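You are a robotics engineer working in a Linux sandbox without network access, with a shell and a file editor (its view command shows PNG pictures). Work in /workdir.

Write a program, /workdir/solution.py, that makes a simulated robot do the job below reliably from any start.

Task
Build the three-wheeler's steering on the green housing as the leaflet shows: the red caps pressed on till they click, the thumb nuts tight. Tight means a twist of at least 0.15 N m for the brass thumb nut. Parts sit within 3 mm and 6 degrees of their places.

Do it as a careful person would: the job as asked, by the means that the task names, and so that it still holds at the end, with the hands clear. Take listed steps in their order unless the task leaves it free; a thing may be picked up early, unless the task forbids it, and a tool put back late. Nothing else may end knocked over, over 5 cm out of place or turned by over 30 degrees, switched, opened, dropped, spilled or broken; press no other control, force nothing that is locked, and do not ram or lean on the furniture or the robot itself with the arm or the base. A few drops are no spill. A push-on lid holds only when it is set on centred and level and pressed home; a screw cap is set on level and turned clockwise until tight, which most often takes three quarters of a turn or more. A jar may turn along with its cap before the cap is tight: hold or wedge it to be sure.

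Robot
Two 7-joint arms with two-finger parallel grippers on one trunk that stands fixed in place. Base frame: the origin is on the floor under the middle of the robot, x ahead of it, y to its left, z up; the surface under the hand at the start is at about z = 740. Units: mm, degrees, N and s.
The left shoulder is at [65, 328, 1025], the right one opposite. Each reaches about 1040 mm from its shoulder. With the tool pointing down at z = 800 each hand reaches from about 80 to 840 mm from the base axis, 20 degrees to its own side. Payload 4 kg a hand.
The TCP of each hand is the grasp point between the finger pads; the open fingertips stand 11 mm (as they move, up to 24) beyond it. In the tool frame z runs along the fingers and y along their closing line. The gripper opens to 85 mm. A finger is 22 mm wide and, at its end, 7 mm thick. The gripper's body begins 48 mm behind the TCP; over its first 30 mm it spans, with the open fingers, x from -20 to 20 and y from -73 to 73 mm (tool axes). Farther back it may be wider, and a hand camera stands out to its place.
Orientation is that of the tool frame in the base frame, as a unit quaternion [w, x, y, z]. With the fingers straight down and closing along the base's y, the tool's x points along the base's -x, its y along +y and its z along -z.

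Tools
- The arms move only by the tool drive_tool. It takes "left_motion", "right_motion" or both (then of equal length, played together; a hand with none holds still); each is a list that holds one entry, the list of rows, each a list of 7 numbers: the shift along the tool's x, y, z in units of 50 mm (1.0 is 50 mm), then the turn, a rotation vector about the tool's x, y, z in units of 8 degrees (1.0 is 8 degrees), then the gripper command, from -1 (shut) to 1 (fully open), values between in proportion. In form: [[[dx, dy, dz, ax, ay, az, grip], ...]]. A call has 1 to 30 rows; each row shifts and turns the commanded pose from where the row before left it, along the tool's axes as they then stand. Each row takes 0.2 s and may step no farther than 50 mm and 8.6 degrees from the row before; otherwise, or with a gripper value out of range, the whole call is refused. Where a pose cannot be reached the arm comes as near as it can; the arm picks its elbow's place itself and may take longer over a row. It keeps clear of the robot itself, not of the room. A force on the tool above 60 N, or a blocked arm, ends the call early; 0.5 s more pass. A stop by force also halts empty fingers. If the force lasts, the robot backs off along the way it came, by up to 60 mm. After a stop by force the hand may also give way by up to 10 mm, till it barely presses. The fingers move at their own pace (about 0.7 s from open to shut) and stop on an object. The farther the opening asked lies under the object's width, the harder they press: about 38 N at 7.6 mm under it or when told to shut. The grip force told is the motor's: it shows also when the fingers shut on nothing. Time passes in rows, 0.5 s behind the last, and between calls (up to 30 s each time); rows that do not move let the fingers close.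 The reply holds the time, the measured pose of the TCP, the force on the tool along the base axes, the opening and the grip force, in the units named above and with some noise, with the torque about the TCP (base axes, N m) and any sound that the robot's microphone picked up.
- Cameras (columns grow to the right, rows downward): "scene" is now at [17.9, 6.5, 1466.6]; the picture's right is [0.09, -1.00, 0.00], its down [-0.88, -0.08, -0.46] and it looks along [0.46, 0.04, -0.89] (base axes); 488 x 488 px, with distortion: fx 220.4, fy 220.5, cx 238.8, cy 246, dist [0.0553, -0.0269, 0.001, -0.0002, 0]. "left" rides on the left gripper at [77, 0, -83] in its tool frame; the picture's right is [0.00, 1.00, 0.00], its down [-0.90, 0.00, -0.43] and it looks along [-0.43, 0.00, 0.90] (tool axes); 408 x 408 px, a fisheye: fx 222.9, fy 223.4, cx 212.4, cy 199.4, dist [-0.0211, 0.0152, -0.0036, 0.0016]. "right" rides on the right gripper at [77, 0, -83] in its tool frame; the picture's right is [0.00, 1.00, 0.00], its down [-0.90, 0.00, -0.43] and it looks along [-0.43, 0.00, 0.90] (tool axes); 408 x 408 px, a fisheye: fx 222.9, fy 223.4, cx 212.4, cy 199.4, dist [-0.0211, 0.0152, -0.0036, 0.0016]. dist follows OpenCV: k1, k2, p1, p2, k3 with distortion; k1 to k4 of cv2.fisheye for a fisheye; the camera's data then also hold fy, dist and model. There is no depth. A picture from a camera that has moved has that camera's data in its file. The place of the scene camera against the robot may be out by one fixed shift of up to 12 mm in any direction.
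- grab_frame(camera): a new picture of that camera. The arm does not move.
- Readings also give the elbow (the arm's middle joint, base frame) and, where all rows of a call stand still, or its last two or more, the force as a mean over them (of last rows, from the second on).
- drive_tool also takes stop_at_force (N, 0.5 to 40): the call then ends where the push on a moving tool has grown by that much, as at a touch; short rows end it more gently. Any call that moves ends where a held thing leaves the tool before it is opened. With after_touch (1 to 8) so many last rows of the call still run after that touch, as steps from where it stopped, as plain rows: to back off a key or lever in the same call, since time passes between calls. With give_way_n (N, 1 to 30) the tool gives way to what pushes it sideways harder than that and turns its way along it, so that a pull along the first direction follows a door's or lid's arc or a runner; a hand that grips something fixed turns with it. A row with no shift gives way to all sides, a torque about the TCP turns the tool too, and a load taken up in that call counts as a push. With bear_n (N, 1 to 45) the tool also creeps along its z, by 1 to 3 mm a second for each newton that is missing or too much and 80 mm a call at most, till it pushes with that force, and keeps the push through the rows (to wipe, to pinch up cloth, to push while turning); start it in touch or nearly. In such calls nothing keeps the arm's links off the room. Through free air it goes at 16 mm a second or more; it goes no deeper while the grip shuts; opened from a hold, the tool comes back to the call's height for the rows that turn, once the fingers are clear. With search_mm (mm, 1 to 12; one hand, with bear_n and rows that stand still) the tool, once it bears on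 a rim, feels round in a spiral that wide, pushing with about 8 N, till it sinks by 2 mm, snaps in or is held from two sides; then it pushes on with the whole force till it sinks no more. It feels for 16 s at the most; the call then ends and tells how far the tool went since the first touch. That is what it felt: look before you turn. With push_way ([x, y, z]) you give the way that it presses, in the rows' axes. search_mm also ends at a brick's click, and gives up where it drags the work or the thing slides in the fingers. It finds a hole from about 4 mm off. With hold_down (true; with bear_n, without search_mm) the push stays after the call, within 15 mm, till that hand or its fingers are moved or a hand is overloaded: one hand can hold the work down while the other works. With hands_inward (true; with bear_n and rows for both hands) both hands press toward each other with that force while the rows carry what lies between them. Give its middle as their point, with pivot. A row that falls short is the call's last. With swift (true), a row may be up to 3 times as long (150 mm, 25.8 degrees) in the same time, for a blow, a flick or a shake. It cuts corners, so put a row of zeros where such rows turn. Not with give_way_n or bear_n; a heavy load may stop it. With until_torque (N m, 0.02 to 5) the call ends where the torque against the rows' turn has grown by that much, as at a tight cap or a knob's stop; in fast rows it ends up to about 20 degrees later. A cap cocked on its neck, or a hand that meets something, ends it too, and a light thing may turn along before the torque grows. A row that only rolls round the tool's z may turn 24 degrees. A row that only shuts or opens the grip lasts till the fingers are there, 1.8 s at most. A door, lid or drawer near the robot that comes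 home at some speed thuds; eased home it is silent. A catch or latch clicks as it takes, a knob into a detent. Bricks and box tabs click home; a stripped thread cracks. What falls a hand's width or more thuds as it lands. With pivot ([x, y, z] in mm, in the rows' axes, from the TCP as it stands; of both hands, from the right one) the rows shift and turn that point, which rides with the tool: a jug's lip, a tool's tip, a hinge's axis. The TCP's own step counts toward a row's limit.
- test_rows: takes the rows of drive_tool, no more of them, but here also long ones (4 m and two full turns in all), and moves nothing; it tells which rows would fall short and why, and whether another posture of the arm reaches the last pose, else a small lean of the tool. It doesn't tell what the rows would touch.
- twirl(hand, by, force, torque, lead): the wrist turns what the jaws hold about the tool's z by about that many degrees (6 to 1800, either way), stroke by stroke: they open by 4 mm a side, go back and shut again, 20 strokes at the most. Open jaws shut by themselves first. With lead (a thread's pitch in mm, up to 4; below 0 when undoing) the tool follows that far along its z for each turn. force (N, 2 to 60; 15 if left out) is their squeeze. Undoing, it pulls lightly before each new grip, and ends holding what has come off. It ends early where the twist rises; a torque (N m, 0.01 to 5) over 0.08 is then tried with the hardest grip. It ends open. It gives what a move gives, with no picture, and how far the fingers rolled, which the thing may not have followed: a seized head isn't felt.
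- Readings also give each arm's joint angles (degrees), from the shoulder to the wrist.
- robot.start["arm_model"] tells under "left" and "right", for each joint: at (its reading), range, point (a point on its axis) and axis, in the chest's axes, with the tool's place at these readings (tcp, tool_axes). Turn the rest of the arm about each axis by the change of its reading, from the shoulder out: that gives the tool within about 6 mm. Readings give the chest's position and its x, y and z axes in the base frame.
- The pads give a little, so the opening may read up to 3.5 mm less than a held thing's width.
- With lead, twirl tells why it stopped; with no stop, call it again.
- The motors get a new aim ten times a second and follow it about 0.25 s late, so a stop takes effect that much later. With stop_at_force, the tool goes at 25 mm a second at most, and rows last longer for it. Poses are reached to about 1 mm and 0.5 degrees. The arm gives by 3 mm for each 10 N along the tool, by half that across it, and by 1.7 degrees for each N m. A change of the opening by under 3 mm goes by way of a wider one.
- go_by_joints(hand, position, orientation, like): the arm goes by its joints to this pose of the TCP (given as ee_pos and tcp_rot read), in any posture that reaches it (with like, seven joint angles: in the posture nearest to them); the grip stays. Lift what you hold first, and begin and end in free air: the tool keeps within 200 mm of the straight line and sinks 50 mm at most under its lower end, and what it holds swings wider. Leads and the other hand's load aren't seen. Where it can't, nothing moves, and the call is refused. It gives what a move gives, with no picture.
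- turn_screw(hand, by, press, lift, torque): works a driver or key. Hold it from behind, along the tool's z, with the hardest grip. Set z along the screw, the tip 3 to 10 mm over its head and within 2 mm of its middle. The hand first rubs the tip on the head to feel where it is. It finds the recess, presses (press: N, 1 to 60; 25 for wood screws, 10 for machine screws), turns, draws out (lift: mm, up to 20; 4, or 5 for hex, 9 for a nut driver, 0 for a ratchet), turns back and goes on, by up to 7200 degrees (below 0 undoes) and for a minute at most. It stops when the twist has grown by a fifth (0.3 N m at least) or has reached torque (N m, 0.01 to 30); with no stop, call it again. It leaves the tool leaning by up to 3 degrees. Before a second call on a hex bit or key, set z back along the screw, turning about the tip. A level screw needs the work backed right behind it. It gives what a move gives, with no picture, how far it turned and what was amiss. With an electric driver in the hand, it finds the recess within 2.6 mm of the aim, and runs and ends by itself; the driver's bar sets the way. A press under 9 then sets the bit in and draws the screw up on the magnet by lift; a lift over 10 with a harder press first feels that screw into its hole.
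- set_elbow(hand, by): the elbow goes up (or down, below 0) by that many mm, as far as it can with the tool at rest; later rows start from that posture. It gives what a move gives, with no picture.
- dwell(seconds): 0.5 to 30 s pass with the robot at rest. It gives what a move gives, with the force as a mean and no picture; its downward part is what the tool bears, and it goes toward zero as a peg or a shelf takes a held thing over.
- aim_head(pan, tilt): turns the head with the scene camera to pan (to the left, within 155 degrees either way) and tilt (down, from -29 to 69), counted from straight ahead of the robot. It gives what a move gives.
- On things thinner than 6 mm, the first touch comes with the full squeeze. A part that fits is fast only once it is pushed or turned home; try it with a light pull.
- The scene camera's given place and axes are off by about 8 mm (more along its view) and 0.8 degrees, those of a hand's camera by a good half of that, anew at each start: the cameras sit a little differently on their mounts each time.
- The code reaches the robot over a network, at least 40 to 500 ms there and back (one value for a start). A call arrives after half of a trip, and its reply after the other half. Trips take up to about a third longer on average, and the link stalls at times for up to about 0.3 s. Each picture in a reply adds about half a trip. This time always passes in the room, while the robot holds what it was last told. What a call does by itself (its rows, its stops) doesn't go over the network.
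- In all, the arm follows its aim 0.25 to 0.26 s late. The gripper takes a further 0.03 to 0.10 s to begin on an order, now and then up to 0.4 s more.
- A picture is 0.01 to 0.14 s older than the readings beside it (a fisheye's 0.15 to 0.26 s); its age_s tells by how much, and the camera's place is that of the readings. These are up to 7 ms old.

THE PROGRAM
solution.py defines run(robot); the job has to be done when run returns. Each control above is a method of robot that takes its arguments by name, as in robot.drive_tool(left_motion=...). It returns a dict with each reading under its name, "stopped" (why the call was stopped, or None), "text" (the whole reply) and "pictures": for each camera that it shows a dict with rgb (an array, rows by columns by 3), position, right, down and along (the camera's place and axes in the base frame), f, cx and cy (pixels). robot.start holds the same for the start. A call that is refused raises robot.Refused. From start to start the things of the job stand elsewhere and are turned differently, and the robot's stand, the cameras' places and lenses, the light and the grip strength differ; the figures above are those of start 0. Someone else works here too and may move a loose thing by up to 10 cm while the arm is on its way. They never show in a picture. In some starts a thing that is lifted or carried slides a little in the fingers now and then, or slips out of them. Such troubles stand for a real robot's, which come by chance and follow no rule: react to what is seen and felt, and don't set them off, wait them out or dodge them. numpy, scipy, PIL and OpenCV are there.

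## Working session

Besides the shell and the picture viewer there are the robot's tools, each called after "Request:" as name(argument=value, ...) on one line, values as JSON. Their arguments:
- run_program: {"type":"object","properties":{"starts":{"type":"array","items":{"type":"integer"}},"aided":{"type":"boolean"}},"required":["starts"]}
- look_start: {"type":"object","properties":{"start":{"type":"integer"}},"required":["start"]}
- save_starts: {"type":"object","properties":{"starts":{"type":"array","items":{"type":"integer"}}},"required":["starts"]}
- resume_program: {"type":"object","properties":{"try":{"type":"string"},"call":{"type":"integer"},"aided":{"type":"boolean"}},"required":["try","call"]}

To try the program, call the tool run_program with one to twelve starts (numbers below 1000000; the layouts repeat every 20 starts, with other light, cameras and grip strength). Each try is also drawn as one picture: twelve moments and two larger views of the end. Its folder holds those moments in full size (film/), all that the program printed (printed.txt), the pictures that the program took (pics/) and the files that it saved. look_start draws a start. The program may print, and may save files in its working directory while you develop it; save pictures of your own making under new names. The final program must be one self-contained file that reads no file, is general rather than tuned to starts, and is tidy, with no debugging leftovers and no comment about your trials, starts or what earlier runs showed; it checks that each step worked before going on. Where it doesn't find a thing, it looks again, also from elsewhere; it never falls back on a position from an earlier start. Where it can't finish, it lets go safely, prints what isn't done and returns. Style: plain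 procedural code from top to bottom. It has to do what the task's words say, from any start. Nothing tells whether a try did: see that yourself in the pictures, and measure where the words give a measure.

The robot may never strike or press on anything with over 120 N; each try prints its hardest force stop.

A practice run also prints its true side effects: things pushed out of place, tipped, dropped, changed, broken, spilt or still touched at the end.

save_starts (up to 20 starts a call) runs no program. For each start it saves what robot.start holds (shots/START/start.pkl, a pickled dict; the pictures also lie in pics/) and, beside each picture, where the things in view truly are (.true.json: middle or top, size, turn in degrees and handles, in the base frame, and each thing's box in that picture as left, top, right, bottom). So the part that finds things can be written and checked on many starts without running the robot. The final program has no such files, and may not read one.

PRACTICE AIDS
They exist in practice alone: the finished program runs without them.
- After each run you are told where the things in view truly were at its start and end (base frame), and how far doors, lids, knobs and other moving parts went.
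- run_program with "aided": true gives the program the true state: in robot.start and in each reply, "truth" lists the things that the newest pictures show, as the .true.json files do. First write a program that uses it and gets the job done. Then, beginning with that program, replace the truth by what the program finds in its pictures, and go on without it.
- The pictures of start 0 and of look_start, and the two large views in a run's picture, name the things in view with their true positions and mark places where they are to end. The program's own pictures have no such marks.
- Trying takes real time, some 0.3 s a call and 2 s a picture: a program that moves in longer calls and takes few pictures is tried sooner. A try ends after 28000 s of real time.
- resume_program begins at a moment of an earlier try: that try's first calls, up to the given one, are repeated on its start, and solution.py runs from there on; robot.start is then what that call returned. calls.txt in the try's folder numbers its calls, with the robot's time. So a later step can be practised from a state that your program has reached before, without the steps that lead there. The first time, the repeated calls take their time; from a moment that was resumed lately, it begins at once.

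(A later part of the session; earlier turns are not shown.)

```bash
cd /workdir && cat src/p4* src/p5*
```

```text
# ---------------------------------------------------------------- pictures

def ramp(value, low, high):
    return np.clip((value - low) / (high - low), 0, 1)


HUES = {"green": (105, 35, 0.25), "pink": (335, 17, 0.3), "blue": (220, 22, 0.3), "teal": (185, 22, 0.3),
        "yellow": (47, 10, 0.61), "orange": (25, 10, 0.6), "brass": (42, 11, 0.58), "red": (3, 12, 0.4)}


def colour_map(view, colour, glints=True):
    """For each pixel, from 0 to 1, how well it has this colour, or may be a glint on such a thing."""
    if colour not in view.maps:
        smooth = cv2.GaussianBlur(view.rgb, (0, 0), 0.6) * view.arm.tint.astype(np.float32) / 255
        hue, vivid, bright = cv2.split(cv2.cvtColor(smooth, cv2.COLOR_RGB2HSV))
        if colour == "black":
            shares = [ramp(bright, 0.3, 0.2) * ramp(vivid, 0.55, 0.4)]
        elif colour == "silver":
            shares = [ramp(bright, 0.12, 0.2) * ramp(vivid + 0.25 * bright, 0.47, 0.39)]
        else:
            middle, spread, least = HUES[colour]
            off = np.abs((hue - middle + 180) % 360 - 180)
            tinged = ramp(off, spread + 3, spread - 3) * ramp(vivid, least - 0.06, least + 0.06)
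            shares = [tinged * ramp(bright, 0.2, 0.36), tinged * ramp(bright, 0.1, 0.18)]
            if colour in ("orange", "brass"):
                shares += [ramp(bright, 0.83, 0.91) * ramp(vivid, 0.14, 0.24) * (off < 35), ramp(view.rgb[..., 1], 240, 252)]
            if colour in ("orange", "brass", "yellow"):
                shares.append(ramp(np.abs(hue - 68), 20, 16) * ramp(vivid, least - 0.26, least - 0.16))
            if colour == "orange":
                shares.append(ramp(np.abs(hue - 42), 14, 10) * ramp(vivid, 0.7, 0.8) * ramp(bright, 0.62, 0.52))
            if colour in ("orange", "red"):
                shares.append(ramp(off, spread + 3, spread) * ramp((hue + 90) % 360, 119, 116)
                              * ramp(vivid, 0.2, 0.28) * ramp(bright, 0.35, 0.5))
        view.maps[colour] = shares[0].astype(np.float32), np.max(shares, axis=0).astype(np.float32)
    return view.maps[colour][glints]


def place_camera(view):
    """Work out where the camera was, from the hand's readings and the camera's mount."""
    back = inverse(view.arm.board)
    view.tool = back @ view.raw_tool
    view.pose = back @ pose_of(view.raw_tool[:3, 3] + view.axes @ view.arm.lens, view.axes @ view.arm.lens_turn)
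    view.eye = view.pose[:3, 3]


def take_view(arm):
    picture = state.robot.grab_frame(camera=arm.name)["pictures"][arm.name]
    axes = Rotation.from_matrix(np.array([picture[k] for k in ("right", "down", "along")]).T).as_matrix()
    view = SimpleNamespace(arm=arm, rgb=np.asarray(picture["rgb"], np.float32), maps={}, axes=axes,
                           raw_tool=arm.board @ tool_pose(arm), opening=opening_of(arm),
                           focal=np.array([picture["f"], picture["fy"]]),
                           centre=np.array([picture["cx"], picture["cy"]]), dist=np.array(picture["dist"]))
    if arm.lens is None:
        arm.lens = (np.array(picture["position"]) - view.raw_tool[:3, 3]) @ axes
    place_camera(view)
    return view


def bulge(view, off_axis):
    k1, k2, k3, k4 = view.dist
    square = off_axis ** 2
    return 1 + square * (k1 + square * (k2 + square * (k3 + square * k4)))


def project(view, points):
    local = (points - view.eye) @ view.pose[:3, :3]
    radius = np.hypot(local[..., 0], local[..., 1]) + 1e-9
    off_axis = np.minimum(np.arctan2(radius, local[..., 2]), 1.4)
    return view.centre + view.focal * local[..., :2] * (off_axis * bulge(view, off_axis) / radius)[..., None]


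def rays(view, pixels):
    flat = (pixels - view.centre) / view.focal
    radius = off_axis = np.linalg.norm(flat, axis=-1, keepdims=True) + 1e-9
    for _ in range(4):
        off_axis = radius / bulge(view, off_axis)
    return np.concatenate([flat / radius * np.sin(off_axis), np.cos(off_axis)], -1) @ view.pose[:3, :3].T


def sample(image, pixels, how=cv2.INTER_LINEAR):
    return cv2.remap(image, pixels.astype(np.float32), None, how)


def in_sight(view, points, things):
    """Which points the picture shows, clear of its rim, of the hand and of these things."""
    half = view.rgb.shape[0] / 2
    seen = np.linalg.norm(project(view, points) - half, axis=1) < half - 4
    things = things + [(solid, view.tool) for solid in hand_solids(view.opening)[:2]]
    seen[seen] = ~hidden(view.eye, points[seen], things)
    return seen


# ---------------------------------------------------------------- fitting outlines

def outline(view, solid, pose, spacing):
    """Points on the solid's outline as this camera sees it, and the outline's direction there."""
    points = apply(pose, solid.points)
    local = (points - view.eye) @ up_turn(points.mean(0) - view.eye).T
    flat = local[:, :2] / np.maximum(local[:, 2:], 1) * view.focal[0]
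    hulls = [start + cv2.convexHull(flat[start:start + len(lump)].astype(np.float32), returnPoints=False)[:, 0]
             for start, lump in zip(solid.starts, solid.lumps)]
    a, b = np.concatenate(hulls), np.concatenate([piece for hull in hulls for piece in (hull[1:], hull[:1])])
    sides = flat[b] - flat[a]
    lengths = np.hypot(sides[:, 0], sides[:, 1]) + 1e-9
    ends = np.cumsum(lengths)
    along = np.arange(spacing / 2, min(ends[-1], 5000), spacing)
    k = np.searchsorted(ends, along)
    share = ((ends[k] - along) / lengths[k])[:, None]
    if len(hulls) > 1:
        spots = local[a[k]] * share + local[b[k]] * (1 - share)
        spots = spots[:, :2] / np.maximum(spots[:, 2:], 1) * view.focal[0]
        outward = sides[:, ::-1] * [1, -1] / lengths[:, None]
        firsts = np.cumsum([0] + [len(hull) for hull in hulls[:-1]])
        outside = np.maximum.reduceat(spots @ outward.T - np.sum(flat[a] * outward, axis=1), firsts, axis=1)
        alone = (outside < 1).sum(1) < 2
        k, share = k[alone], share[alone]
    return points[a[k]] * share + points[b[k]] * (1 - share), unit(points[b[k]] - points[a[k]])


def match_edges(view, looks, pose, things, reach):
    """Seek the picture's edge across each outline point, up to `reach` pixels to either side.

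    Each row holds the point (3), how its shift moves it outward in the picture (3), how far
    outward the edge lies, and whether there is one.
    """
    rows = [np.zeros((0, 8))]
    for colour, solid in looks:
        points, ways = outline(view, solid, pose, 2.0 if reach < 4 else 3.5)
        seen = in_sight(view, points, things + [(other, pose) for _, other in looks if other is not solid])
        if not seen.any():
            continue
        points, ways = points[seen], ways[seen]
        pixels = project(view, points)
        change = project(view, points[:, None] + 0.1 * np.eye(3)) * 10 - pixels[:, None] * 10
        along = unit(np.einsum("nk,nkp->np", ways, change))
        outward = along[:, ::-1] * [1, -1]
        steps = np.arange(-reach - 3, reach + 3.1, 0.5)
        line = pixels[:, None] + outward[:, None] * steps[:, None]
        profile = sum(sample(view.rgb, line + along[:, None] * d, cv2.INTER_CUBIC) for d in (-0.5, 0.5))
        contrast = np.linalg.norm(gaussian_filter1d(profile, 1.0, axis=1, order=1), axis=2)
        own = sample(colour_map(view, colour), line)
        drop = np.maximum(own[:, 3:-9], own[:, :-12]) - np.minimum(own[:, 9:-3], own[:, 12:])
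        before, here, after = contrast[:, 5:-7], contrast[:, 6:-6], contrast[:, 7:-5]
        merit = (here * drop * (drop > 0.3) * (here >= before) * (here >= after)
                 * np.exp(-0.5 * (steps[6:-6] / reach) ** 2))
        best = np.arange(len(points)), merit.argmax(1)
        fine = 0.25 * (before - after)[best] / np.minimum((before - 2 * here + after)[best], -1e-6)
        rows.append(np.c_[points, np.einsum("nkp,np->nk", change, outward),
                          steps[6:-6][best[1]] + np.clip(fine, -0.3, 0.3), merit[best] > 2])
    return np.vstack(rows)


def edge_equations(edges, centre, reach):
    """Weighted linear equations for the shift and the turn about `centre` that close the misfits."""
    weight = edges[:, 7] / np.sqrt(1 + (edges[:, 6] / max(0.5, reach / 3)) ** 2)
    slopes = np.c_[edges[:, 3:6], np.radians(np.cross(edges[:, :3] - centre, edges[:, 3:6]))]
    return slopes * weight[:, None], edges[:, 6] * weight


def judge(views, looks, pose, things):
    """A pose with the share of its visible outline that has an edge, and the evidence in sum."""
    edges = np.vstack([match_edges(view, looks, pose, things, 2) for view in views])
    matched = np.sum(edges[:, 7] * np.exp(-0.5 * (edges[:, 6] / 0.9) ** 2))
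    return SimpleNamespace(pose=pose, share=matched / max(len(edges), 12), evidence=matched - 0.4 * len(edges))


def fit(views, looks, pose, things, slack, reaches=(6, 4, 3, 2, 2), axes=np.eye(3)):
    """Move a pose until its outline lies on the pictures' edges, and judge it.

    `slack` tells how far it may well be off, along the three axes and about them.
    """
    to_board = np.kron(np.eye(2), axes) * slack
    moved = np.zeros(6)
    for reach in reaches:
        edges = np.vstack([match_edges(view, looks, pose, things, reach) for view in views])
        centre = apply(pose, looks[0][1].middles[0])
        for _ in range(3):
            slopes, misfits = edge_equations(edges, centre, reach)
            slopes = slopes @ to_board
            step = np.linalg.solve(slopes.T @ slopes + np.eye(6), slopes.T @ misfits - moved)
            moved += step
            shift, roll = np.split(to_board @ step, 2)
            edges[:, 6] -= np.sum(edges[:, 3:6] * (shift + np.cross(np.radians(roll), edges[:, :3] - centre)), axis=1)
            pose = shifted(turned_about(pose, centre, turn(roll)), shift)
    return judge(views, looks, pose, things)


def best_fit(views, looks, guesses, things, slack, reaches):
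    """Fit from many guesses in the first views, and carry on with the better ones in all views."""
    fits = sorted((fit(views[:3], looks, guess, things, slack, reaches) for guess in guesses), key=by_evidence)
    return max((fit(views, looks, found.pose, things, slack) for found in fits[-3:]), key=by_evidence)


def by_evidence(found):
    return found.evidence


# ---------------------------------------------------------------- the housing and the cameras' mounts

HOUSING_LOOKS = [("green", DECK)]
LYING = np.array([10, 10, 5, 0.01, 0.01, 20])
FREE = np.array([10, 10, 5, 15, 15, 20])


def spot_housing():
    """Roughly where the housing is in the base frame: the head camera's largest bright green patch."""
    for pan, tilt in ((0, 52), (25, 52), (-25, 52), (0, 35)):
        state.reading = state.robot.aim_head(pan=pan, tilt=tilt)
        picture = state.robot.grab_frame(camera="scene")["pictures"]["scene"]
        red, green, blue = cv2.split(cv2.GaussianBlur(np.asarray(picture["rgb"], np.float32), (0, 0), 1))
        mask = ((green > 1.2 * red) & (green > 1.7 * blue) & (green > 30)).astype(np.uint8)
        _, _, stats, middles = cv2.connectedComponentsWithStats(mask)
        lens = np.array([[picture["f"], 0, picture["cx"]], [0, picture["fy"], picture["cy"]], [0, 0, 1]])
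        for k in 1 + np.argsort(-stats[1:, cv2.CC_STAT_AREA]):
            u, v = cv2.undistortPoints(middles[k].reshape(1, 1, 2), lens, np.array(picture["dist"])).ravel()
            ray = np.array([u, v, 1]) @ [picture["right"], picture["down"], picture["along"]]
            depth = (740 - TABLE_Z - picture["position"][2]) / ray[2]
            area = stats[k, cv2.CC_STAT_AREA] * (depth / picture["f"]) ** 2 / abs(ray[2])
            if depth > 0 and 14000 < area < 34000:
                return np.array(picture["position"]) + depth * ray + 22 * X
    return None


def camera_pose(target, away, heading, pitch):
    """The tool's pose whose camera looks at the target from this far, heading this way and pitched down."""
    rotation = turn(Z, heading) @ turn(Y, 115.5 + pitch)
    return pose_of(target - rotation @ (np.array([77, 0, -83]) + away * np.array([-0.43, 0, 0.903])), rotation)


def look(arm, target, away, heading, pitch):
    """A view of the target, from the nearest place to the wished one that is clear and in reach."""
    things = surroundings()
    changes = [(dh, dp, da) for dh in range(-180, 180, 15) for dp in range(-30, 50, 8) for da in (0, 40, 90, 160)]
    for dh, dp, da in sorted(changes, key=lambda c: abs(c[0]) / 2 + abs(c[1]) + c[2] / 3):
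        pose = camera_pose(np.array(target, float), away + da, heading + dh, pitch + dp)
        if strain(arm, pose) < 0.8 and min(clearance(s, pose, things) for s in hand_solids(85)) > 18:
            arm.opening = 85.0
            travel(arm, pose)
            break
    return take_view(arm)


def patches(view, colour, mask=True):
    """The picture's patches of a colour, as the ray through each one's middle and its solid angle."""
    _, _, stats, middles = cv2.connectedComponentsWithStats(((colour_map(view, colour, False) > 0.5) & mask).astype(np.uint8))
    return [(ray, area / view.focal[0] ** 2) for ray, area in zip(rays(view, middles[1:]), stats[1:, cv2.CC_STAT_AREA])
            if ray[2] < -0.4 and area > 12]


def at_height(view, ray, height):
    return view.eye + ray * (height - view.eye[2]) / ray[..., 2:]


def balance_colours(arm, views):
    """Take the board's bare wood as the measure of this camera's brightness and colour cast."""
    wood = np.array([[x, y * s, BOARD_Z] for x in range(-100, 170, 20) for y in range(105, 185, 15) for s in SIDES])
    seen = [sample(view.rgb, project(view, wood)[None])[0][in_sight(view, wood, [(DECK, np.eye(4))])] for view in views]
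    arm.tint = np.array([150, 125, 92]) / np.median(np.vstack(seen), axis=0)
    for view in views:
        view.maps.clear()


def adjust_mount(arm, views):
    """Fit the board's frame and the camera's true mount together to the housing's outline."""
    things = [(FITTINGS, np.eye(4)), (BOARD, np.eye(4))]
    for reach in (14, 10, 6, 4, 3, 2, 2, 2):
        slopes, misfits = [0.2 * np.eye(10)], [np.zeros(10)]
        for view in views:
            place_camera(view)
            edges = match_edges(view, HOUSING_LOOKS, np.eye(4), things, reach)
            of_housing, misfit = edge_equations(edges, np.zeros(3), reach)
            of_camera, _ = edge_equations(edges, view.eye, reach)
            slopes.append(np.c_[of_housing[:, [0, 1, 2, 5]], -of_camera @ np.kron(np.eye(2), view.axes)])
            misfits.append(misfit)
        step = np.linalg.lstsq(np.vstack(slopes), np.hstack(misfits), rcond=None)[0]
        set_board(arm, pose_of(step[:3], turn(Z, step[3])))
        arm.lens, arm.lens_turn = arm.lens + step[4:7], turn(step[7:]) @ arm.lens_turn
    for view in views:
        place_camera(view)
    return judge(views, HOUSING_LOOKS, np.eye(4), things).share > 0.5


def calibrate(arm):
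    """Take views all round the housing and over the table; none are given if the housing is not found."""
    views = [look(arm, (0, 0, 0), away, -arm.side * heading, pitch)
             for away, heading, pitch in ((240, 90, 85), (210, 90, 42), (210, 135, 65), (220, 190, 95), (230, 250, 80))]
    balance_colours(arm, views)
    green = patches(views[0], "green")
    if not green:
        return []
    middle = at_height(views[0], max(green, key=lambda patch: patch[1])[0], 0)
    guesses = [pose_of(middle, turn(Z, yaw)) @ pose_of(10 * X) for yaw in range(-45, 46, 15)]
    set_board(arm, best_fit(views[:1], HOUSING_LOOKS, guesses, [], [20, 20, 20, 0, 0, 30], (16, 12, 5)).pose)
    if not adjust_mount(arm, views):
        return []
    views += overview(arm)
    return views if adjust_mount(arm, views) else []


def overview(arm):
    """Views that cover this arm's half of the table."""
    return [look(arm, (x, y * arm.side, TABLE_Z), 330, 180, pitch)
            for x, y, pitch in ((40, 200, 92), (40, 420, 92), (-150, 420, 66), (-150, 170, 66))]


def wake(robot):
    state.robot, state.reading = robot, robot.start
    state.cloth, state.sounds, state.hand_solids = [], [], {}
    state.housing, state.parts = np.eye(4), leaflet_order()
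    state.arms = {1: make_arm("left", 1), -1: make_arm("right", -1)}


# ---------------------------------------------------------------- finding the parts

def screens(*but):
    """What can hide a part from a camera."""
    return [(solid, pose) for solid, pose in surroundings(*but)
            if not any(solid is other for other in (TABLE, WALLS, *state.cloth))]


def table_mask(view):
    """The pixels that show the table, not the hand, the leaflet or the room around."""
    if "table" not in view.maps:
        size = view.rgb.shape[0]
        grid = np.stack(np.meshgrid(*[np.arange(4, size, 8)] * 2), -1)
        ways = rays(view, grid.reshape(-1, 2))
        points = at_height(view, ways, BOARD_Z)
        seen = (ways[:, 2] < -0.35) & (np.abs(points[:, :2]) < [410, 610]).all(1)
        seen[seen] = in_sight(view, points[seen], [(LEAFLET, np.eye(4))])
        view.maps["table"] = cv2.resize(seen.reshape(grid.shape[:2]).astype(np.float32), (size, size)) > 0.6
    return view.maps["table"]


def sightings(part, views):
    """Where the views agree on a patch of this part's colour and size, the surest places first."""
    colour, solid = part.looks[0]
    least, middle, most = np.sort(np.ptp(solid.points, axis=0))
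    others = [(other.solid, other.pose) for other in state.parts if other is not part and other.pose is not None]
    others += [(FITTINGS, state.housing)] if colour == "silver" else []
    lines = []
    for view in views:
        for ray, spread in patches(view, colour, table_mask(view)):
            for floor in (0, BOARD_Z, TABLE_Z):
                place = at_height(view, ray, floor + 0.45 * middle)
                if ground(place) > floor - 1:
                    break
            away = np.linalg.norm(place - view.eye)
            area = spread * away ** 2
            if 0.5 * least * middle < area < 2 * middle * most and not hidden(view.eye, (place + 8 * ray)[None], others)[0]:
                lines.append((place, np.eye(3) - np.outer(ray, ray), min(area, least * most) / away))
    if not lines:
        return []
    points, across, weights = map(np.array, zip(*lines))
    near, places = 6 + 0.1 * most, []
    while weights.max() > 0 and len(places) < 8:
        tries = []
        for point in points[weights > 0]:
            place = point
            for scale in (2, 1, 1):
                misses = np.linalg.norm(np.einsum("nij,nj->ni", across, points - place), axis=1)
                votes = weights / (1 + (misses / near / scale) ** 6)
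                pulls = across * (votes / votes.sum())[:, None, None]
                place = np.linalg.solve(pulls.sum(0) + 0.003 * np.eye(3), np.einsum("nij,nj->i", pulls, points) + 0.003 * point)
            tries.append((votes.sum(), place, misses < max(near, misses[weights > 0].min() + 1)))
        _, place, used = max(tries, key=lambda one: one[0])
        places.append(np.array([*place[:2], max(place[2], ground(place) + least / 2)]))
        weights = weights * ~used
    return places


def fill(views, looks, pose):
    """How much of the outline's inside has the right colour in the views."""
    colour, solid = looks[0]
    inside = apply(pose, np.vstack([middle + share * (lump[::len(lump) // 24 + 1] - middle)
                                    for lump, middle in zip(solid.lumps, solid.middles) for share in (0.6, 0.85)]))
    return np.mean([sample(colour_map(view, colour, False), project(view, inside)[None]).mean() for view in views])


def centred(part, rotation, place):
    return pose_of(place - rotation @ part.looks[0][1].middles[0], rotation)


def identify_plain(part, views, place, things):
    """Try every way a part can lie flat; let it lean only if that fits clearly better."""
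    fits, on_holder = [], BOARD_Z + 1 < ground(place) < BOARD_Z + 9
    for up in part.rests[:1 if on_holder else None]:
        guesses = []
        for yaw in range(0, 360, 15):
            guess = pose_of(rotation=turn(Z, yaw) @ up_turn(up))
            if all(np.sum(guess * (other @ part.turns), axis=(1, 2)).max() < 3.97 for other in guesses):
                guesses.append(guess)
        guesses = sorted((shifted(guess, place) for guess in guesses), key=lambda pose: -fill(views, part.looks, pose))
        fits += [fit(views[:3], part.looks, guess, things, LYING, (10, 6, 3)) for guess in guesses[:2]]
    best = [one.pose for one in sorted(fits, key=by_evidence)[-4:]]
    flat = max((fit(views, part.looks, pose, things, LYING, (4, 2)) for pose in best),
               key=lambda one: one.share + 0.05 * (one.pose[2, 2] > 0.9))
    leaning = max((fit(views, part.looks, pose, things, FREE, (8, 6, 4, 3, 2, 2)) for pose in best), key=by_evidence)
    return leaning if leaning.share > flat.share + 0.08 and not on_holder else flat


def rolled(part, pose, degrees):
    """A knuckle's pose turned about its wheel's axle."""
    return pose @ turned_about(np.eye(4), part.looks[0][1].middles[0], turn(Y, degrees))


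def body_match(part, views, pose, things):
    """How many more of the visible spots on a knuckle's body are black than are not."""
    spots = apply(pose, [[x, 0, 10.3] for x in range(-52, 0, 6)] + [[0, 0, z] for z in (4, 12, 20)])
    things = things + [(part.looks[0][1], pose)]
    return sum((sample(colour_map(view, "black"), project(view, spots)[None])[0] - 0.6) @ in_sight(view, spots, things)
               for view in views)


def identify_knuckle(part, views, place, things):
    """Fit the wheel first, then find on which side of it the body sits and how it is turned."""
    guesses = [centred(part, turn(Z, yaw) @ turn(X, lean), place)
               for lean, yaw in [(90, 0)] + [(30, yaw) for yaw in range(0, 360, 30)]]
    wheel = best_fit(views, part.looks[:1], guesses, things, FREE, (16, 12, 8, 4))
    if wheel.share < 0.4:
        return wheel
    guesses = [rolled(part, wheel.pose @ turned_about(np.eye(4), part.looks[0][1].middles[0], flip), roll)
               for flip in HALF_TURNS[:2] for roll in range(0, 360, 15)]
    guesses = [guess for guess in guesses if apply(guess, part.solid.points)[:, 2].min() > TABLE_Z - 9] or guesses
    guesses.sort(key=lambda pose: -body_match(part, views, pose, things))
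    return max((fit(views, part.looks, guess, things, FREE) for guess in guesses[:5]), key=by_evidence)


def identify(part, views, place):
    """The part's most likely pose with its middle near this place, from the views that show it best."""
    radius = np.linalg.norm(part.solid.points - part.looks[0][1].middles[0], axis=1).max()
    probes = place + radius * box(-0.5, 0.5, -0.5, 0.5, 0, 0.2)
    views = sorted(views, key=lambda view: np.linalg.norm(view.eye - place)
                   / (in_sight(view, probes, screens(part)).mean() ** 2 + 0.01))[:4]
    things = in_the_way(screens(part), [view.eye for view in views], place, radius + 5)
    found = (identify_knuckle if part.name == "knuckle" else identify_plain)(part, views, place, things)
    middle = apply(found.pose, part.looks[0][1].middles[0])
    if middle[2] < TABLE_Z or inside(middle, screens(part)):
        found.share = 0
    elif part.name != "knuckle":
        found.share *= ramp(max(fill([view], part.looks, found.pose) for view in views), 0.2, 0.6)
    return found


def mirrored(pose):
    """Where the other knuckle would be if its wheel and arm lay as this one's do."""
    return pose @ pose_of(24 * Z, turn(X, 180))


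def survey(parts, views):
    """Give each of these parts its pose from the views; twins go to the side of their places."""
    for name in ("knuckle", "plate", "cap", "block", "rod", "bush", "nut", "reflector"):
        twins, fits = [part for part in parts if part.name == name], []
        for place in sightings(twins[0], views)[:len(twins) + 4] if twins else []:
            if sum(found.share > 0.8 for found in fits) < len(twins):
                fits.append(identify(twins[0], views, place))
        poses = []
        for found in sorted(fits, key=lambda found: -found.share):
            if found.share > 0.5 and all(gap(twins[0].solid, found.pose, twins[0].solid, pose) > -2 for pose in poses):
                poses.append(found.pose)
        for part, pose in zip(twins, sorted(poses[:len(twins)], key=lambda pose: -pose[1, 3])):
            part.pose = mirrored(pose) if name == "knuckle" and part is not twins[0] else pose


def spot_cloth(views):
    """The heap of cloth beside the board, if there is one, as a solid to keep clear of."""
    masks = [(colour_map(view, "teal") > 0.5) & table_mask(view) for view in views]
    view, mask = max(zip(views, masks), key=lambda pair: pair[1].sum())
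    if mask.sum() < 1500:
        return []
    rim = max(cv2.findContours(mask.astype(np.uint8), cv2.RETR_EXTERNAL, cv2.CHAIN_APPROX_NONE)[0], key=len)
    foot = at_height(view, rays(view, cv2.convexHull(rim)[:, 0]), TABLE_Z + 25) - 25 * Z
    return [solid_of(np.vstack([foot, foot - 30 * unit(foot - foot.mean(0)) + 70 * Z]))]


def examine(part, place, follow=True):
    """Look closely from several sides for the part near this place; True if it is found."""
    arm, views, found = nearest_arm(place), [], None
    sides = [(-arm.side * heading, pitch) for heading, pitch in ((125, 55), (180, 85), (235, 55), (80, 50), (180, 45))]
    if part.name == "knuckle":
        x, y, _ = middle_of(part) - apply(part.pose, 12 * Z)
        sides[:3] = [(np.degrees(np.arctan2(y, x)) + aside, 42) for aside in (-70, 0, 70)]
    for heading, pitch in sides:
        views.append(look(arm, place, 200 if is_large(part) else 165, heading, pitch))
        if len(views) < 3:
            continue
        places = sorted(sightings(part, views)[:4], key=lambda other: np.linalg.norm(other - place))
        fits = [identify(part, views, other) for other in places[:2] + [place] if np.linalg.norm(other - place) < 160]
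        found = max(fits, key=lambda one: one.share * (one.evidence > 10))
        if found.share > 0.72:
            break
    if found.share < 0.52 or found.evidence < 10:
        return False
    part.pose = found.pose
    if follow and (np.linalg.norm(middle_of(part) - place) > 35 or found.share < 0.65):
        return examine(part, middle_of(part), False)
    above_ground = apply(part.pose, part.solid.points)[:, 2].min() - ground(middle_of(part))
    if abs(above_ground) < 2.5 and not is_large(part):
        part.pose = shifted(part.pose, -above_ground * Z)
    return part.name != "knuckle" or right_way_round(part, views)


def right_way_round(part, views):
    """Tell the two mirror knuckles apart by their pins; if they were mixed up, swap them and say False."""
    twin = next(other for other in state.parts if other.name == part.name and other is not part)
    own, other = (fit(views, one.looks, pose, screens(part), FREE) for one, pose in ((part, part.pose), (twin, mirrored(part.pose))))
    if twin.fitted or other.evidence < own.evidence + 8:
        return True
    part.pose, twin.pose = None if twin.pose is None else mirrored(twin.pose), other.pose
    return False


def locate(part):
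    """Find the part where it was last seen, or else anywhere on the table."""
    last = np.zeros(3) if part.pose is None else middle_of(part)
    if part.pose is not None and examine(part, np.array([*last[:2], min(last[2], ground(last) + 45)])):
        return True
    first = nearest_arm(last)
    for arm in (first, state.arms[-first.side]):
        part.pose = None
        views = overview(arm) + [look(arm, (x, 60 * arm.side, BOARD_Z), 260, -arm.side * heading, pitch)
                                 for x, heading, pitch in ((-60, 150, 45), (60, 80, 50))]
        fits = [identify(part, views, place) for place in sightings(part, views)]
        for found in sorted(fits, key=lambda one: -one.share)[:2]:
            part.pose = found.pose
            if found.share > 0.2 and examine(part, middle_of(part)):
                return True
    part.pose = None
    return False
```

```bash
cd /workdir && cat src/p6* src/p7*
```

```text
# ---------------------------------------------------------------- choosing grasps

APPROACH = 35.0
REGRASP_COST = 4.0
SPOTS = ([(x, y) for x in (-175, -215, -260) for y in range(-400, 401, 100)]
         + [(15, y * s) for y in (180, 290, 470) for s in SIDES])


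def reach_costs(arm, tools, lean=73):
    """How awkward each tool pose is for this arm; infinite if out of reach or leaning over too far."""
    leans = np.degrees(np.arccos(np.clip(-tools[..., 2, 2], -1, 1)))
    lifted = tools + pose_of(25 * Z) - np.eye(4)
    return np.where(leans > lean, np.inf, 3 * np.maximum(strain(arm, tools), strain(arm, lifted)) ** 2 + (leans / 45) ** 2)


def hand_room(tool, width, things):
    """How much wider than `width` the fingers can open on their way to this pose, and the cost of the tightness."""
    way = -APPROACH * tool[:3, 2]
    hard = [(solid, pose) for solid, pose in things if not any(solid is cloth for cloth in state.cloth)]
    behind = clearance(hand_solids(width)[2], tool, things, way) - 6
    for spare, cost in ((16, 0), (9, 0.4), (4.5, 1.5)) if behind > 0 else ():
        fingers, links, _ = hand_solids(width + spare + 1)
        room = min(behind, clearance(fingers, tool, hard, way))
        if room > 0.3:
            room = min(room, clearance(links, tool, things, way) - 1.5, clearance(fingers, shifted(tool, way), hard, 90 * Z))
        if room > 0.3:
            return spare, cost + max(0, 1 - room / 4)
    return 0, np.inf


def grasp_costs(part, poses, things, lean=73):
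    """The cost of each grasp of the part, as [pose, hand, grasp]."""
    tools = np.asarray(poses)[:, None] @ [grasp.pose for grasp in part.grasps]
    costs = np.stack([reach_costs(arm, tools, lean) for arm in state.arms.values()], 1)
    for p, g in np.argwhere(np.isfinite(costs.min(1))):
        costs[p, :, g] += part.grasps[g].cost / 2 + hand_room(tools[p, g], part.grasps[g].width, things)[1]
    return costs


def stood_up(part, by):
    """A leaning knuckle's pose when its wheel is rolled this far toward upright, over its lowest point."""
    hub = middle_of(part)
    outward = unit(hub - apply(part.pose, 12 * Z))
    up = unit(Z - outward * outward[2])
    pose = turned_about(part.pose, hub - 38 * up, turn(np.cross(up, outward), by))
    return shifted(pose, 12 * np.radians(by) * unit(outward * [1, 1, 0]))


def ways_to_pick(part):
    """The poses in which the part can be taken, how far it is stood up first, and the grasps' costs."""
    poses, raises = list(part.pose @ part.turns), [0] * len(part.turns)
    if part.name == "knuckle" and 5 < (middle_of(part) - apply(part.pose, 12 * Z))[2] < 42:
        raises += [12, 24, 36, 48, 60]
        poses += [stood_up(part, by) for by in raises[1:]]
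    costs = grasp_costs(part, poses, surroundings(part))
    for p in np.flatnonzero(raises):
        high = np.array([(poses[p] @ grasp.pose)[2, 2] < -0.68 and abs(grasp.pose[1, 1]) > 0.9 for grasp in part.grasps])
        starts = np.array([pose_of((part.pose @ grasp.pose)[:3, 3], (poses[p] @ grasp.pose)[:3, :3]) for grasp in part.grasps])
        for a, arm in enumerate(state.arms.values()):
            costs[p, a] += np.where(high & np.isfinite(reach_costs(arm, starts)), 0.7 + (raises[p] / 30) ** 2, np.inf)
    return poses, raises, costs


def resting_places(part):
    """Poses in which the part could be put down on free ground, with the likely cost of each grasp there."""
    radius = np.linalg.norm(part.solid.points - part.looks[0][1].middles[0], axis=1).max()
    space = solid_of(cylinder(0, 0, radius + 8, 4, 90, 12))
    things = [thing for thing in surroundings(part) if thing[0] is not TABLE]
    spots = [np.array([*spot, ground(spot)]) for spot in SPOTS]
    spots = [spot for spot in spots if clearance(space, pose_of(spot), things) > 3]
    bare_table, poses, costs = [(TABLE, pose_of(-TABLE_Z * Z))], [], []
    for up in part.rests if spots else []:
        if part.name == "rod" and abs(up[2]) > 0.9:
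            continue
        rest = pose_of(rotation=up_turn(up))
        middle, foot = apply(rest, part.looks[0][1].middles[0]), apply(rest, part.solid.points)[:, 2].min()
        rest = shifted(rest, [-middle[0], -middle[1], (12 if part.name == "plate" else 0) - foot])
        tools = (rest @ part.turns)[:, None] @ [grasp.pose for grasp in part.grasps]
        moves = np.array([pose_of(spot, turn(Z, yaw)) for spot in spots for yaw in range(0, 360, 30)])
        table = np.full((len(moves), 2, len(part.grasps)), np.inf)
        for t, g in np.argwhere(tools[..., 2, 2] < -0.28):
            cost = part.grasps[g].cost / 2 + hand_room(tools[t, g], part.grasps[g].width, bare_table)[1]
            for a, arm in enumerate(state.arms.values()):
                table[:, a, g] = np.minimum(table[:, a, g], cost + reach_costs(arm, moves @ tools[t, g]))
        poses += list(moves @ rest)
        costs += list(table)
    return poses, np.array(costs)


def route(part, here, aside):
    """The best hand and grasp, given their costs here, and where to take the part with them.

    That is its place on the housing if one grasp will do, else a better pose on the table.
    """
    things = surroundings(part)
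    at_goal = grasp_costs(part, shifted(state.housing @ part.goal, part.short * Z) @ part.turns, things, part.lean)
    at_goal[..., [grasp.askew for grasp in part.grasps]] = np.inf
    there = at_goal.min(0)
    totals, rest, at_end = here + (np.inf if aside else there), None, at_goal
    if np.isfinite(here.min()) and totals.min() > here.min() + there.min() + REGRASP_COST:
        places, costs = resting_places(part)
        checked = {}
        while places:
            onward = there
            for _ in range(3):
                via = costs + (costs + onward).min((1, 2), keepdims=True) + REGRASP_COST
                onward = np.minimum(there, via.min(0))
            best = (here + via).min((1, 2)).argmin()
            if best in checked or len(checked) > 20:
                break
            checked[best] = grasp_costs(part, places[best] @ part.turns, things)
            costs[best] = checked[best].min(0) - 0.1
        for n in checked:
            if (here + via[n]).min() < totals.min():
                totals, rest, at_end = here + via[n], places[n], checked[n]
    if not np.isfinite(totals.min()):
        return None
    a, g = np.unravel_index(totals.argmin(), totals.shape)
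    return SimpleNamespace(arm=state.arms[SIDES[a]], grasp=part.grasps[g], choice=(a, g), cost=totals.min(),
                           rest=rest, turn=part.turns[at_end[:, a, g].argmin()])


def plan(part, aside=False):
    """The part's best next move from where it lies; None if no hand can get at it."""
    poses, raises, picks = ways_to_pick(part)
    move = route(part, picks.min(0), aside)
    if move:
        p = picks[(slice(None), *move.choice)].argmin()
        move.pose, move.stand_up = poses[p], raises[p]
    return move


def replan(part, move, aside):
    """The best move for a part that sits otherwise in the fingers than was planned."""
    part.grasps.append(SimpleNamespace(pose=inverse(part.hold), width=move.grasp.width, cost=0, askew=move.grasp.askew))
    here = np.full((2, len(part.grasps)), np.inf)
    here[SIDES.index(move.arm.side), -1] = 0
    move = route(part, here, aside)
    part.grasps.pop()
    return move


# ---------------------------------------------------------------- picking and putting down

IN_HAND = np.array([0.8, 0.5, 0.25, 0.5, 1.5, 0.7])
SLID = np.array([0.35, 0.5, 4, 0.7, 4, 1])


def carried(part, arm):
    """Bring the held part's pose up to date with the hand, and give it."""
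    part.pose = tool_pose(arm) @ part.hold
    return part.pose


def standing_up(part, move):
    """The tool's poses and openings by which the closing fingers roll a leaning wheel up."""
    end, wheel = move.pose @ move.grasp.pose, part.looks[0][1]
    disc = np.vstack([wheel.middles[0] + (wheel.points - wheel.middles[0]) * [r, 1, r] for r in np.arange(0.2, 1.1, 0.1)])
    path, openings = [], []
    for share in np.linspace(0, 1, 4 + move.stand_up // 5):
        points = apply(inverse(end) @ stood_up(part, share * move.stand_up), disc)
        _, y, z = points[np.abs(points[:, 0]) < 12].T
        y = y[z < z.min() + 23]
        openings.append(float(min(np.ptp(y) + (7 if share else 14), 85)))
        path.append(end @ pose_of([0, (y.min() + y.max()) / 2, z.min() + 22 - fingertip(openings[-1])]))
    return path + [end], openings + openings[-1:]


def pick(part, move):
    """Close the fingers on the part; False if it is no longer there or is not gripped as planned."""
    arm, grasp = move.arm, move.grasp
    path = [move.pose @ grasp.pose]
    openings = [grasp.width + hand_room(path[0], grasp.width, surroundings(part))[0]]
    if move.stand_up:
        path, openings = standing_up(part, move)
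    arm.opening = openings[0]
    if not travel(arm, backed(path[0], APPROACH)):
        note("no travel")  #D
        return False
    found = fit([take_view(arm)], part.looks, part.pose, screens(part), [2, 2, 0, 0, 0, 2])
    change = found.pose[:3, 3] - part.pose[:3, 3]
    note("recheck", found.share, found.evidence, change)  #D
    if found.evidence < -3 or np.linalg.norm(change) > 4:
        return False
    path = [shifted(pose, change / 2) for pose in path]
    settle(arm, backed(path[0], APPROACH - 6), 0.8)
    feel(arm, (APPROACH - 6) * path[0][:3, 2])
    if distance(tool_pose(arm), path[0]) < 3:
        settle(arm, path[0])
        if move.stand_up:
            drive(arm, [shifted(pose, arm.aim[:3, 3] - path[0][:3, 3]) for pose in path[1:]], 6, openings=openings[1:])
        set_fingers(arm, 0)
    note("gripped", opening_of(arm), grasp.width, apply(inverse(path[-1]), tool_pose(arm)[:3, 3]))  #D
    if not holding(arm) or abs(opening_of(arm) - grasp.width) > 3.5:
        let_go(arm, openings[0])
        return False
    part.hold = inverse(tool_pose(arm)) @ shifted(move.pose, change / 2)
    part.hold[1, 3] = inverse(grasp.pose)[1, 3]
    return True


def let_go(arm, opening):
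    set_fingers(arm, opening)
    feel(arm, -APPROACH * arm.aim[:3, 2], 15, 5)


def lift(part, arm):
    """Raise the gripped part clear of where it lay, first drawing it out from under any overhang."""
    pose, things = carried(part, arm), surroundings(part)
    starts = [45 * (gap(part.solid, pose, *thing) < 1) for thing in things]
    ways = [np.zeros(3)] + [turn(Z, a) @ X * far for far in (10, 20, 35, 55) for a in range(180, 540, 30)]
    load = [(part.solid, shifted(pose, 3 * Z))] + [(solid, shifted(arm.aim, 3 * Z)) for solid in hand_solids(opening_of(arm))]
    for way in ways:
        if (all(gap(part.solid, shifted(pose, way + z * Z), *thing, 130 * Z) > 0.9 for z, thing in zip(starts, things))
                and all(gap(*one, *thing, way) > min(gap(*one, *thing), 1) - 0.5 for one in load for thing in things)):
            if way.any():
                note("draw out", way)  #D
                feel(arm, 3 * Z, 12)
                feel(arm, way, 12)
            break
    on_pin = gap(part.solid, pose, FITTINGS, state.housing) < 0
    feel(arm, (max(part.entry + 4, 25) if on_pin else 25) * Z, 15, 5)
    return holding(arm)


def measure_hold(part, view):
    """Fit the part's pose in the fingers, where it may have slid down or turned."""
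    expected, things, closing = view.tool @ part.hold, screens(part), view.tool[:3, 1]
    level = unit(np.cross(closing, Z))
    axes = np.array([level, closing, np.cross(level, closing)]).T
    scale = 3 if is_large(part) else 1
    found = fit([view], part.looks, expected, things, scale * IN_HAND, (4, 3, 2, 2), axes)
    guesses = [shifted(expected, -down * axes[:, 2]) for down in (0, 3, 7)]
    if part.name == "knuckle":
        wheel = fit([view], part.looks[:1], expected, things, scale * SLID, (16, 12, 8, 4), axes)
        guesses += sorted((rolled(part, wheel.pose, roll) for roll in range(0, 360, 10)),
                          key=lambda pose: -body_match(part, [view], pose, things))[:4]
    slid = max((fit([view], part.looks, guess, things, scale * SLID, (4 * scale, 4, 3, 2, 2), axes) for guess in guesses),
               key=by_evidence)
    note("hold", found.share, found.evidence, delta(view.tool, expected, found.pose), "slid", slid.share, slid.evidence, delta(view.tool, expected, slid.pose))  #D
    sunk = expected[2, 3] - slid.pose[2, 3] > 1.7
    if slid.share > found.share + (-0.05 if sunk else 0.15):
        found = slid
    if found.share > 0.4:
        part.hold = inverse(view.tool) @ found.pose
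    part.pose = view.tool @ part.hold
    mark(view, part)  #D


def put_down(part, arm, pose):
    """Lower the held part onto the ground in this pose and let go of it; False if it was not got there."""
    tool = pose @ inverse(part.hold)
    if not travel(arm, shifted(tool, 25 * Z), part):
        return False
    set_down(part, arm)
    return True


def set_down(part, arm):
    """Lower the held part until it rests on whatever is under it, and let go."""
    for _ in range(3):
        height = apply(carried(part, arm), part.solid.points)[:, 2].min() - TABLE_Z
        feel(arm, -(height + 6) * Z, 3, 2)
        if clearance(part.solid, carried(part, arm), surroundings(part)) < 12:
            break
    note("set down", part.pose[:3, 3], clearance(part.solid, part.pose, surroundings(part)))  #D
    let_go(arm, opening_of(arm) + max(hand_room(shifted(arm.aim, Z), opening_of(arm), surroundings(part))[0], 5))


# ---------------------------------------------------------------- fitting parts

def track_housing(views):
    """The housing has some play in its cradle: measure it anew, and move what is fitted along."""
    things = [(solid, pose) for solid, pose in screens() if solid is not DECK]
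    found = fit(views, HOUSING_LOOKS, state.housing, things, [2, 2, 0, 0, 0, 1.5])
    note("housing", found.share, found.evidence, delta(np.eye(4), np.eye(4), found.pose))  #D
    if found.share > 0.45:
        for part in state.parts:
            if part.fitted:
                part.pose = found.pose @ inverse(state.housing) @ part.pose
        state.housing = found.pose


def track_pins(views):
    """Measure the fitted knuckles, which swing freely, and give the tips of their pins."""
    tips = []
    for part in state.parts:
        if part.name == "knuckle":
            found = fit(views, part.looks, part.pose, screens(part), [6, 1.5, 0.3, 1, 0.7, 8], (8, 6, 4, 3, 2, 2))
            part.pose = found.pose if found.share > 0.45 else part.pose
            pin = fit(views, part.looks[:0:-1], part.pose, screens(part), [0.7, 0.7, 0, 0, 0, 1], (2, 2))
            tips.append(apply(pin.pose, [-50, 0, 29]))
            note("pin", found.share, apply(inverse(state.housing) @ part.pose, [-50, 0, 29]), pin.share, pin.evidence, apply(inverse(state.housing), tips[-1]))  #D
    return tips


def aim_for(part, arm):
    """Measure the held part and its place in one picture, and give the pose it has to reach."""
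    carried(part, arm)
    view = take_view(arm)
    track_housing([view])
    measure_hold(part, view)
    goal = state.housing @ part.goal
    if part.name in ("rod", "cap"):
        state.pins = track_pins([view])
    if part.name == "cap":
        goal[:2, 3] = min(state.pins, key=lambda tip: abs(tip[1] - goal[1, 3]))[:2]
    return goal


def lower(part, arm, goal, start, force=4.0):
    """Line the part up `start` above the goal and lower it until it touches; gives the height left."""
    settle(arm, shifted(goal, start * Z) @ inverse(part.hold))
    feel(arm, -(start + 3) * Z, force, 1.5)
    note("lowered", delta(np.eye(4), goal, carried(part, arm)), state.reading[arm.name + "_ft_force"], state.reading["stopped"] is not None)  #D
    return carried(part, arm)[2, 3] - goal[2, 3]


def thread_rod(part, arm, goal):
    """Hook one eye over its pin, draw that knuckle along till the other eye meets its pin, and level the rod."""
    offsets = [apply(inverse(goal), tip)[1] - 68 * side for tip, side in zip(state.pins, SIDES)]
    first = int(abs(offsets[1]) > abs(offsets[0]))
    side = SIDES[first]
    along = unit((state.pins[0] - state.pins[1]) * [1, 1, 0])
    level = np.array([np.cross(along, Z), along, Z]).T
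    tilted = level @ turn(X, -4 * side)
    hooked = pose_of([*state.pins[first][:2], goal[2, 3] + part.entry - 2], tilted) @ pose_of(-68 * side * Y)
    if lower(part, arm, hooked, 5, 2.5) > 0.3:
        return False
    middle = state.pins[1 - first] + 68 * side * along
    settle(arm, pose_of([*middle[:2], goal[2, 3] + part.entry], tilted) @ inverse(part.hold))
    tool = pose_of([*middle[:2], goal[2, 3] + part.entry - 3], level) @ inverse(part.hold)
    drive(arm, [arm.aim @ inverse(tool_pose(arm)) @ tool], 0.6, stop_at_force=2.5)
    note("levelled", delta(np.eye(4), goal, carried(part, arm)), state.reading[arm.name + "_ft_force"], state.reading[arm.name + "_wrist_torque"], state.reading["stopped"] is not None)  #D
    return carried(part, arm)[2, 3] < goal[2, 3] + part.entry - 1


def seat(part, arm, goal):
    """Lower the held part into its place, feeling round for it where it catches; True if it went home."""
    if part.name == "rod" and not thread_rod(part, arm, goal):
        return False
    height = lower(part, arm, goal, part.entry + (-2.5 if part.name == "rod" else 2.5))
    if part.short + 1 < height < part.entry - 3:
        press(arm, 18 if part.name == "cap" else 7)
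    if carried(part, arm)[2, 3] - goal[2, 3] > part.short + 1.8 and not clicked():
        press(arm, 15 if part.name == "cap" else 10, search_mm=3)
        note("searched", delta(np.eye(4), goal, carried(part, arm)))  #D
    x, y, height = carried(part, arm)[:3, 3] - goal[:3, 3] - part.short * Z
    if not holding(arm) or height > 5.5 or np.hypot(x, y) > (2.2 if part.name == "block" else 5):
        return False
    return clicked() or (height < 1.8 and part.name != "nut") or caught(arm)


def caught(arm):
    """Whether the held part resists a small push to the side, as it does on a pin or in a slot."""
    start = arm.aim
    free = feel(arm, 4 * X, 4, 0.7)
    drive(arm, [start], 2)
    note("caught", not free)  #D
    return not free


def clicked():
    return any("snap" in sound for sound in state.sounds)


def click_home(arm):
    """Press the cap until it is heard to click."""
    for force in (12, 22, 35):
        if not clicked():
            press(arm, force)
    return clicked()


def tighten(part, arm):
    """Twirl the nut down its stud, gripped anew on the stud's axis, until it takes the full twist."""
    stud = (state.housing @ part.goal)[:3, 3]
    for _ in range(6):
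        set_fingers(arm, 34)
        settle(arm, pose_of(stud + (fingertip(24) - 0.5) * Z, up_turn(-arm.aim[:3, 2]) @ arm.aim[:3, :3]), 0.5)
        set_fingers(arm, 0)
        if abs(opening_of(arm) - 24) > 3:
            return False
        press(arm, 6)
        state.reading = state.robot.twirl(hand=arm.name, by=1080, force=20, torque=0.25, lead=1.0)
        arm.aim, arm.opening = tool_pose(arm), opening_of(arm)
        note("twirled", tool_pose(arm)[:3, 3] - stud, state.reading.get("fingers rolled"))  #D
        if "rose to the torque" in (state.reading["stopped"] or ""):
            return True
    return False


def insert(part, arm):
    """Bring the held part to its place, fix it there and let go; False if it would not go in."""
    above = shifted(state.housing @ part.goal, (part.entry + 14) * Z)
    state.sounds.clear()
    done = False
    if travel(arm, above @ inverse(part.hold), part):
        for attempt in range(5):
            goal = shifted(aim_for(part, arm), turn(Z, 90 * attempt) @ X * 0.7 * (attempt > 0))
            done = seat(part, arm, goal) and (part.name != "cap" or click_home(arm))
            if done or not holding(arm):
                break
            feel(arm, (above[2, 3] - carried(part, arm)[2, 3]) * Z, 20)
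    if not done:
        return False
    done = part.name != "nut" or tighten(part, arm)
    width = opening_of(arm)
    let_go(arm, width + max(hand_room(shifted(arm.aim, Z), width, surroundings(part))[0], 4.5))
    part.pose = goal
    return done


def sits_right(part):
    """Look at the part's place from several sides and tell whether the part sits there."""
    goal = state.housing @ part.goal
    arm = max(state.arms.values(), key=lambda one: distance(one.aim, one.home))
    views = [look(arm, goal[:3, 3], 175, -arm.side * heading, pitch) for heading, pitch in ((50, 60), (110, 80), (250, 70))]
    track_housing(views)
    goal = state.housing @ part.goal
    found = fit(views, part.looks, goal, screens(part), [2, 2, 1.5, 3, 3, 6])
    part.pose = found.pose
    tilt = np.degrees(np.arccos(min(part.pose[2, 2], 1)))
    note("sits", found.share, found.evidence, delta(np.eye(4), goal, part.pose))  #D
    [mark(view, part) for view in views]  #D
    return found.share > 0.45 and distance(part.pose, goal) < 2.5 and tilt < 5 and angle(part.pose, goal) < 12
```

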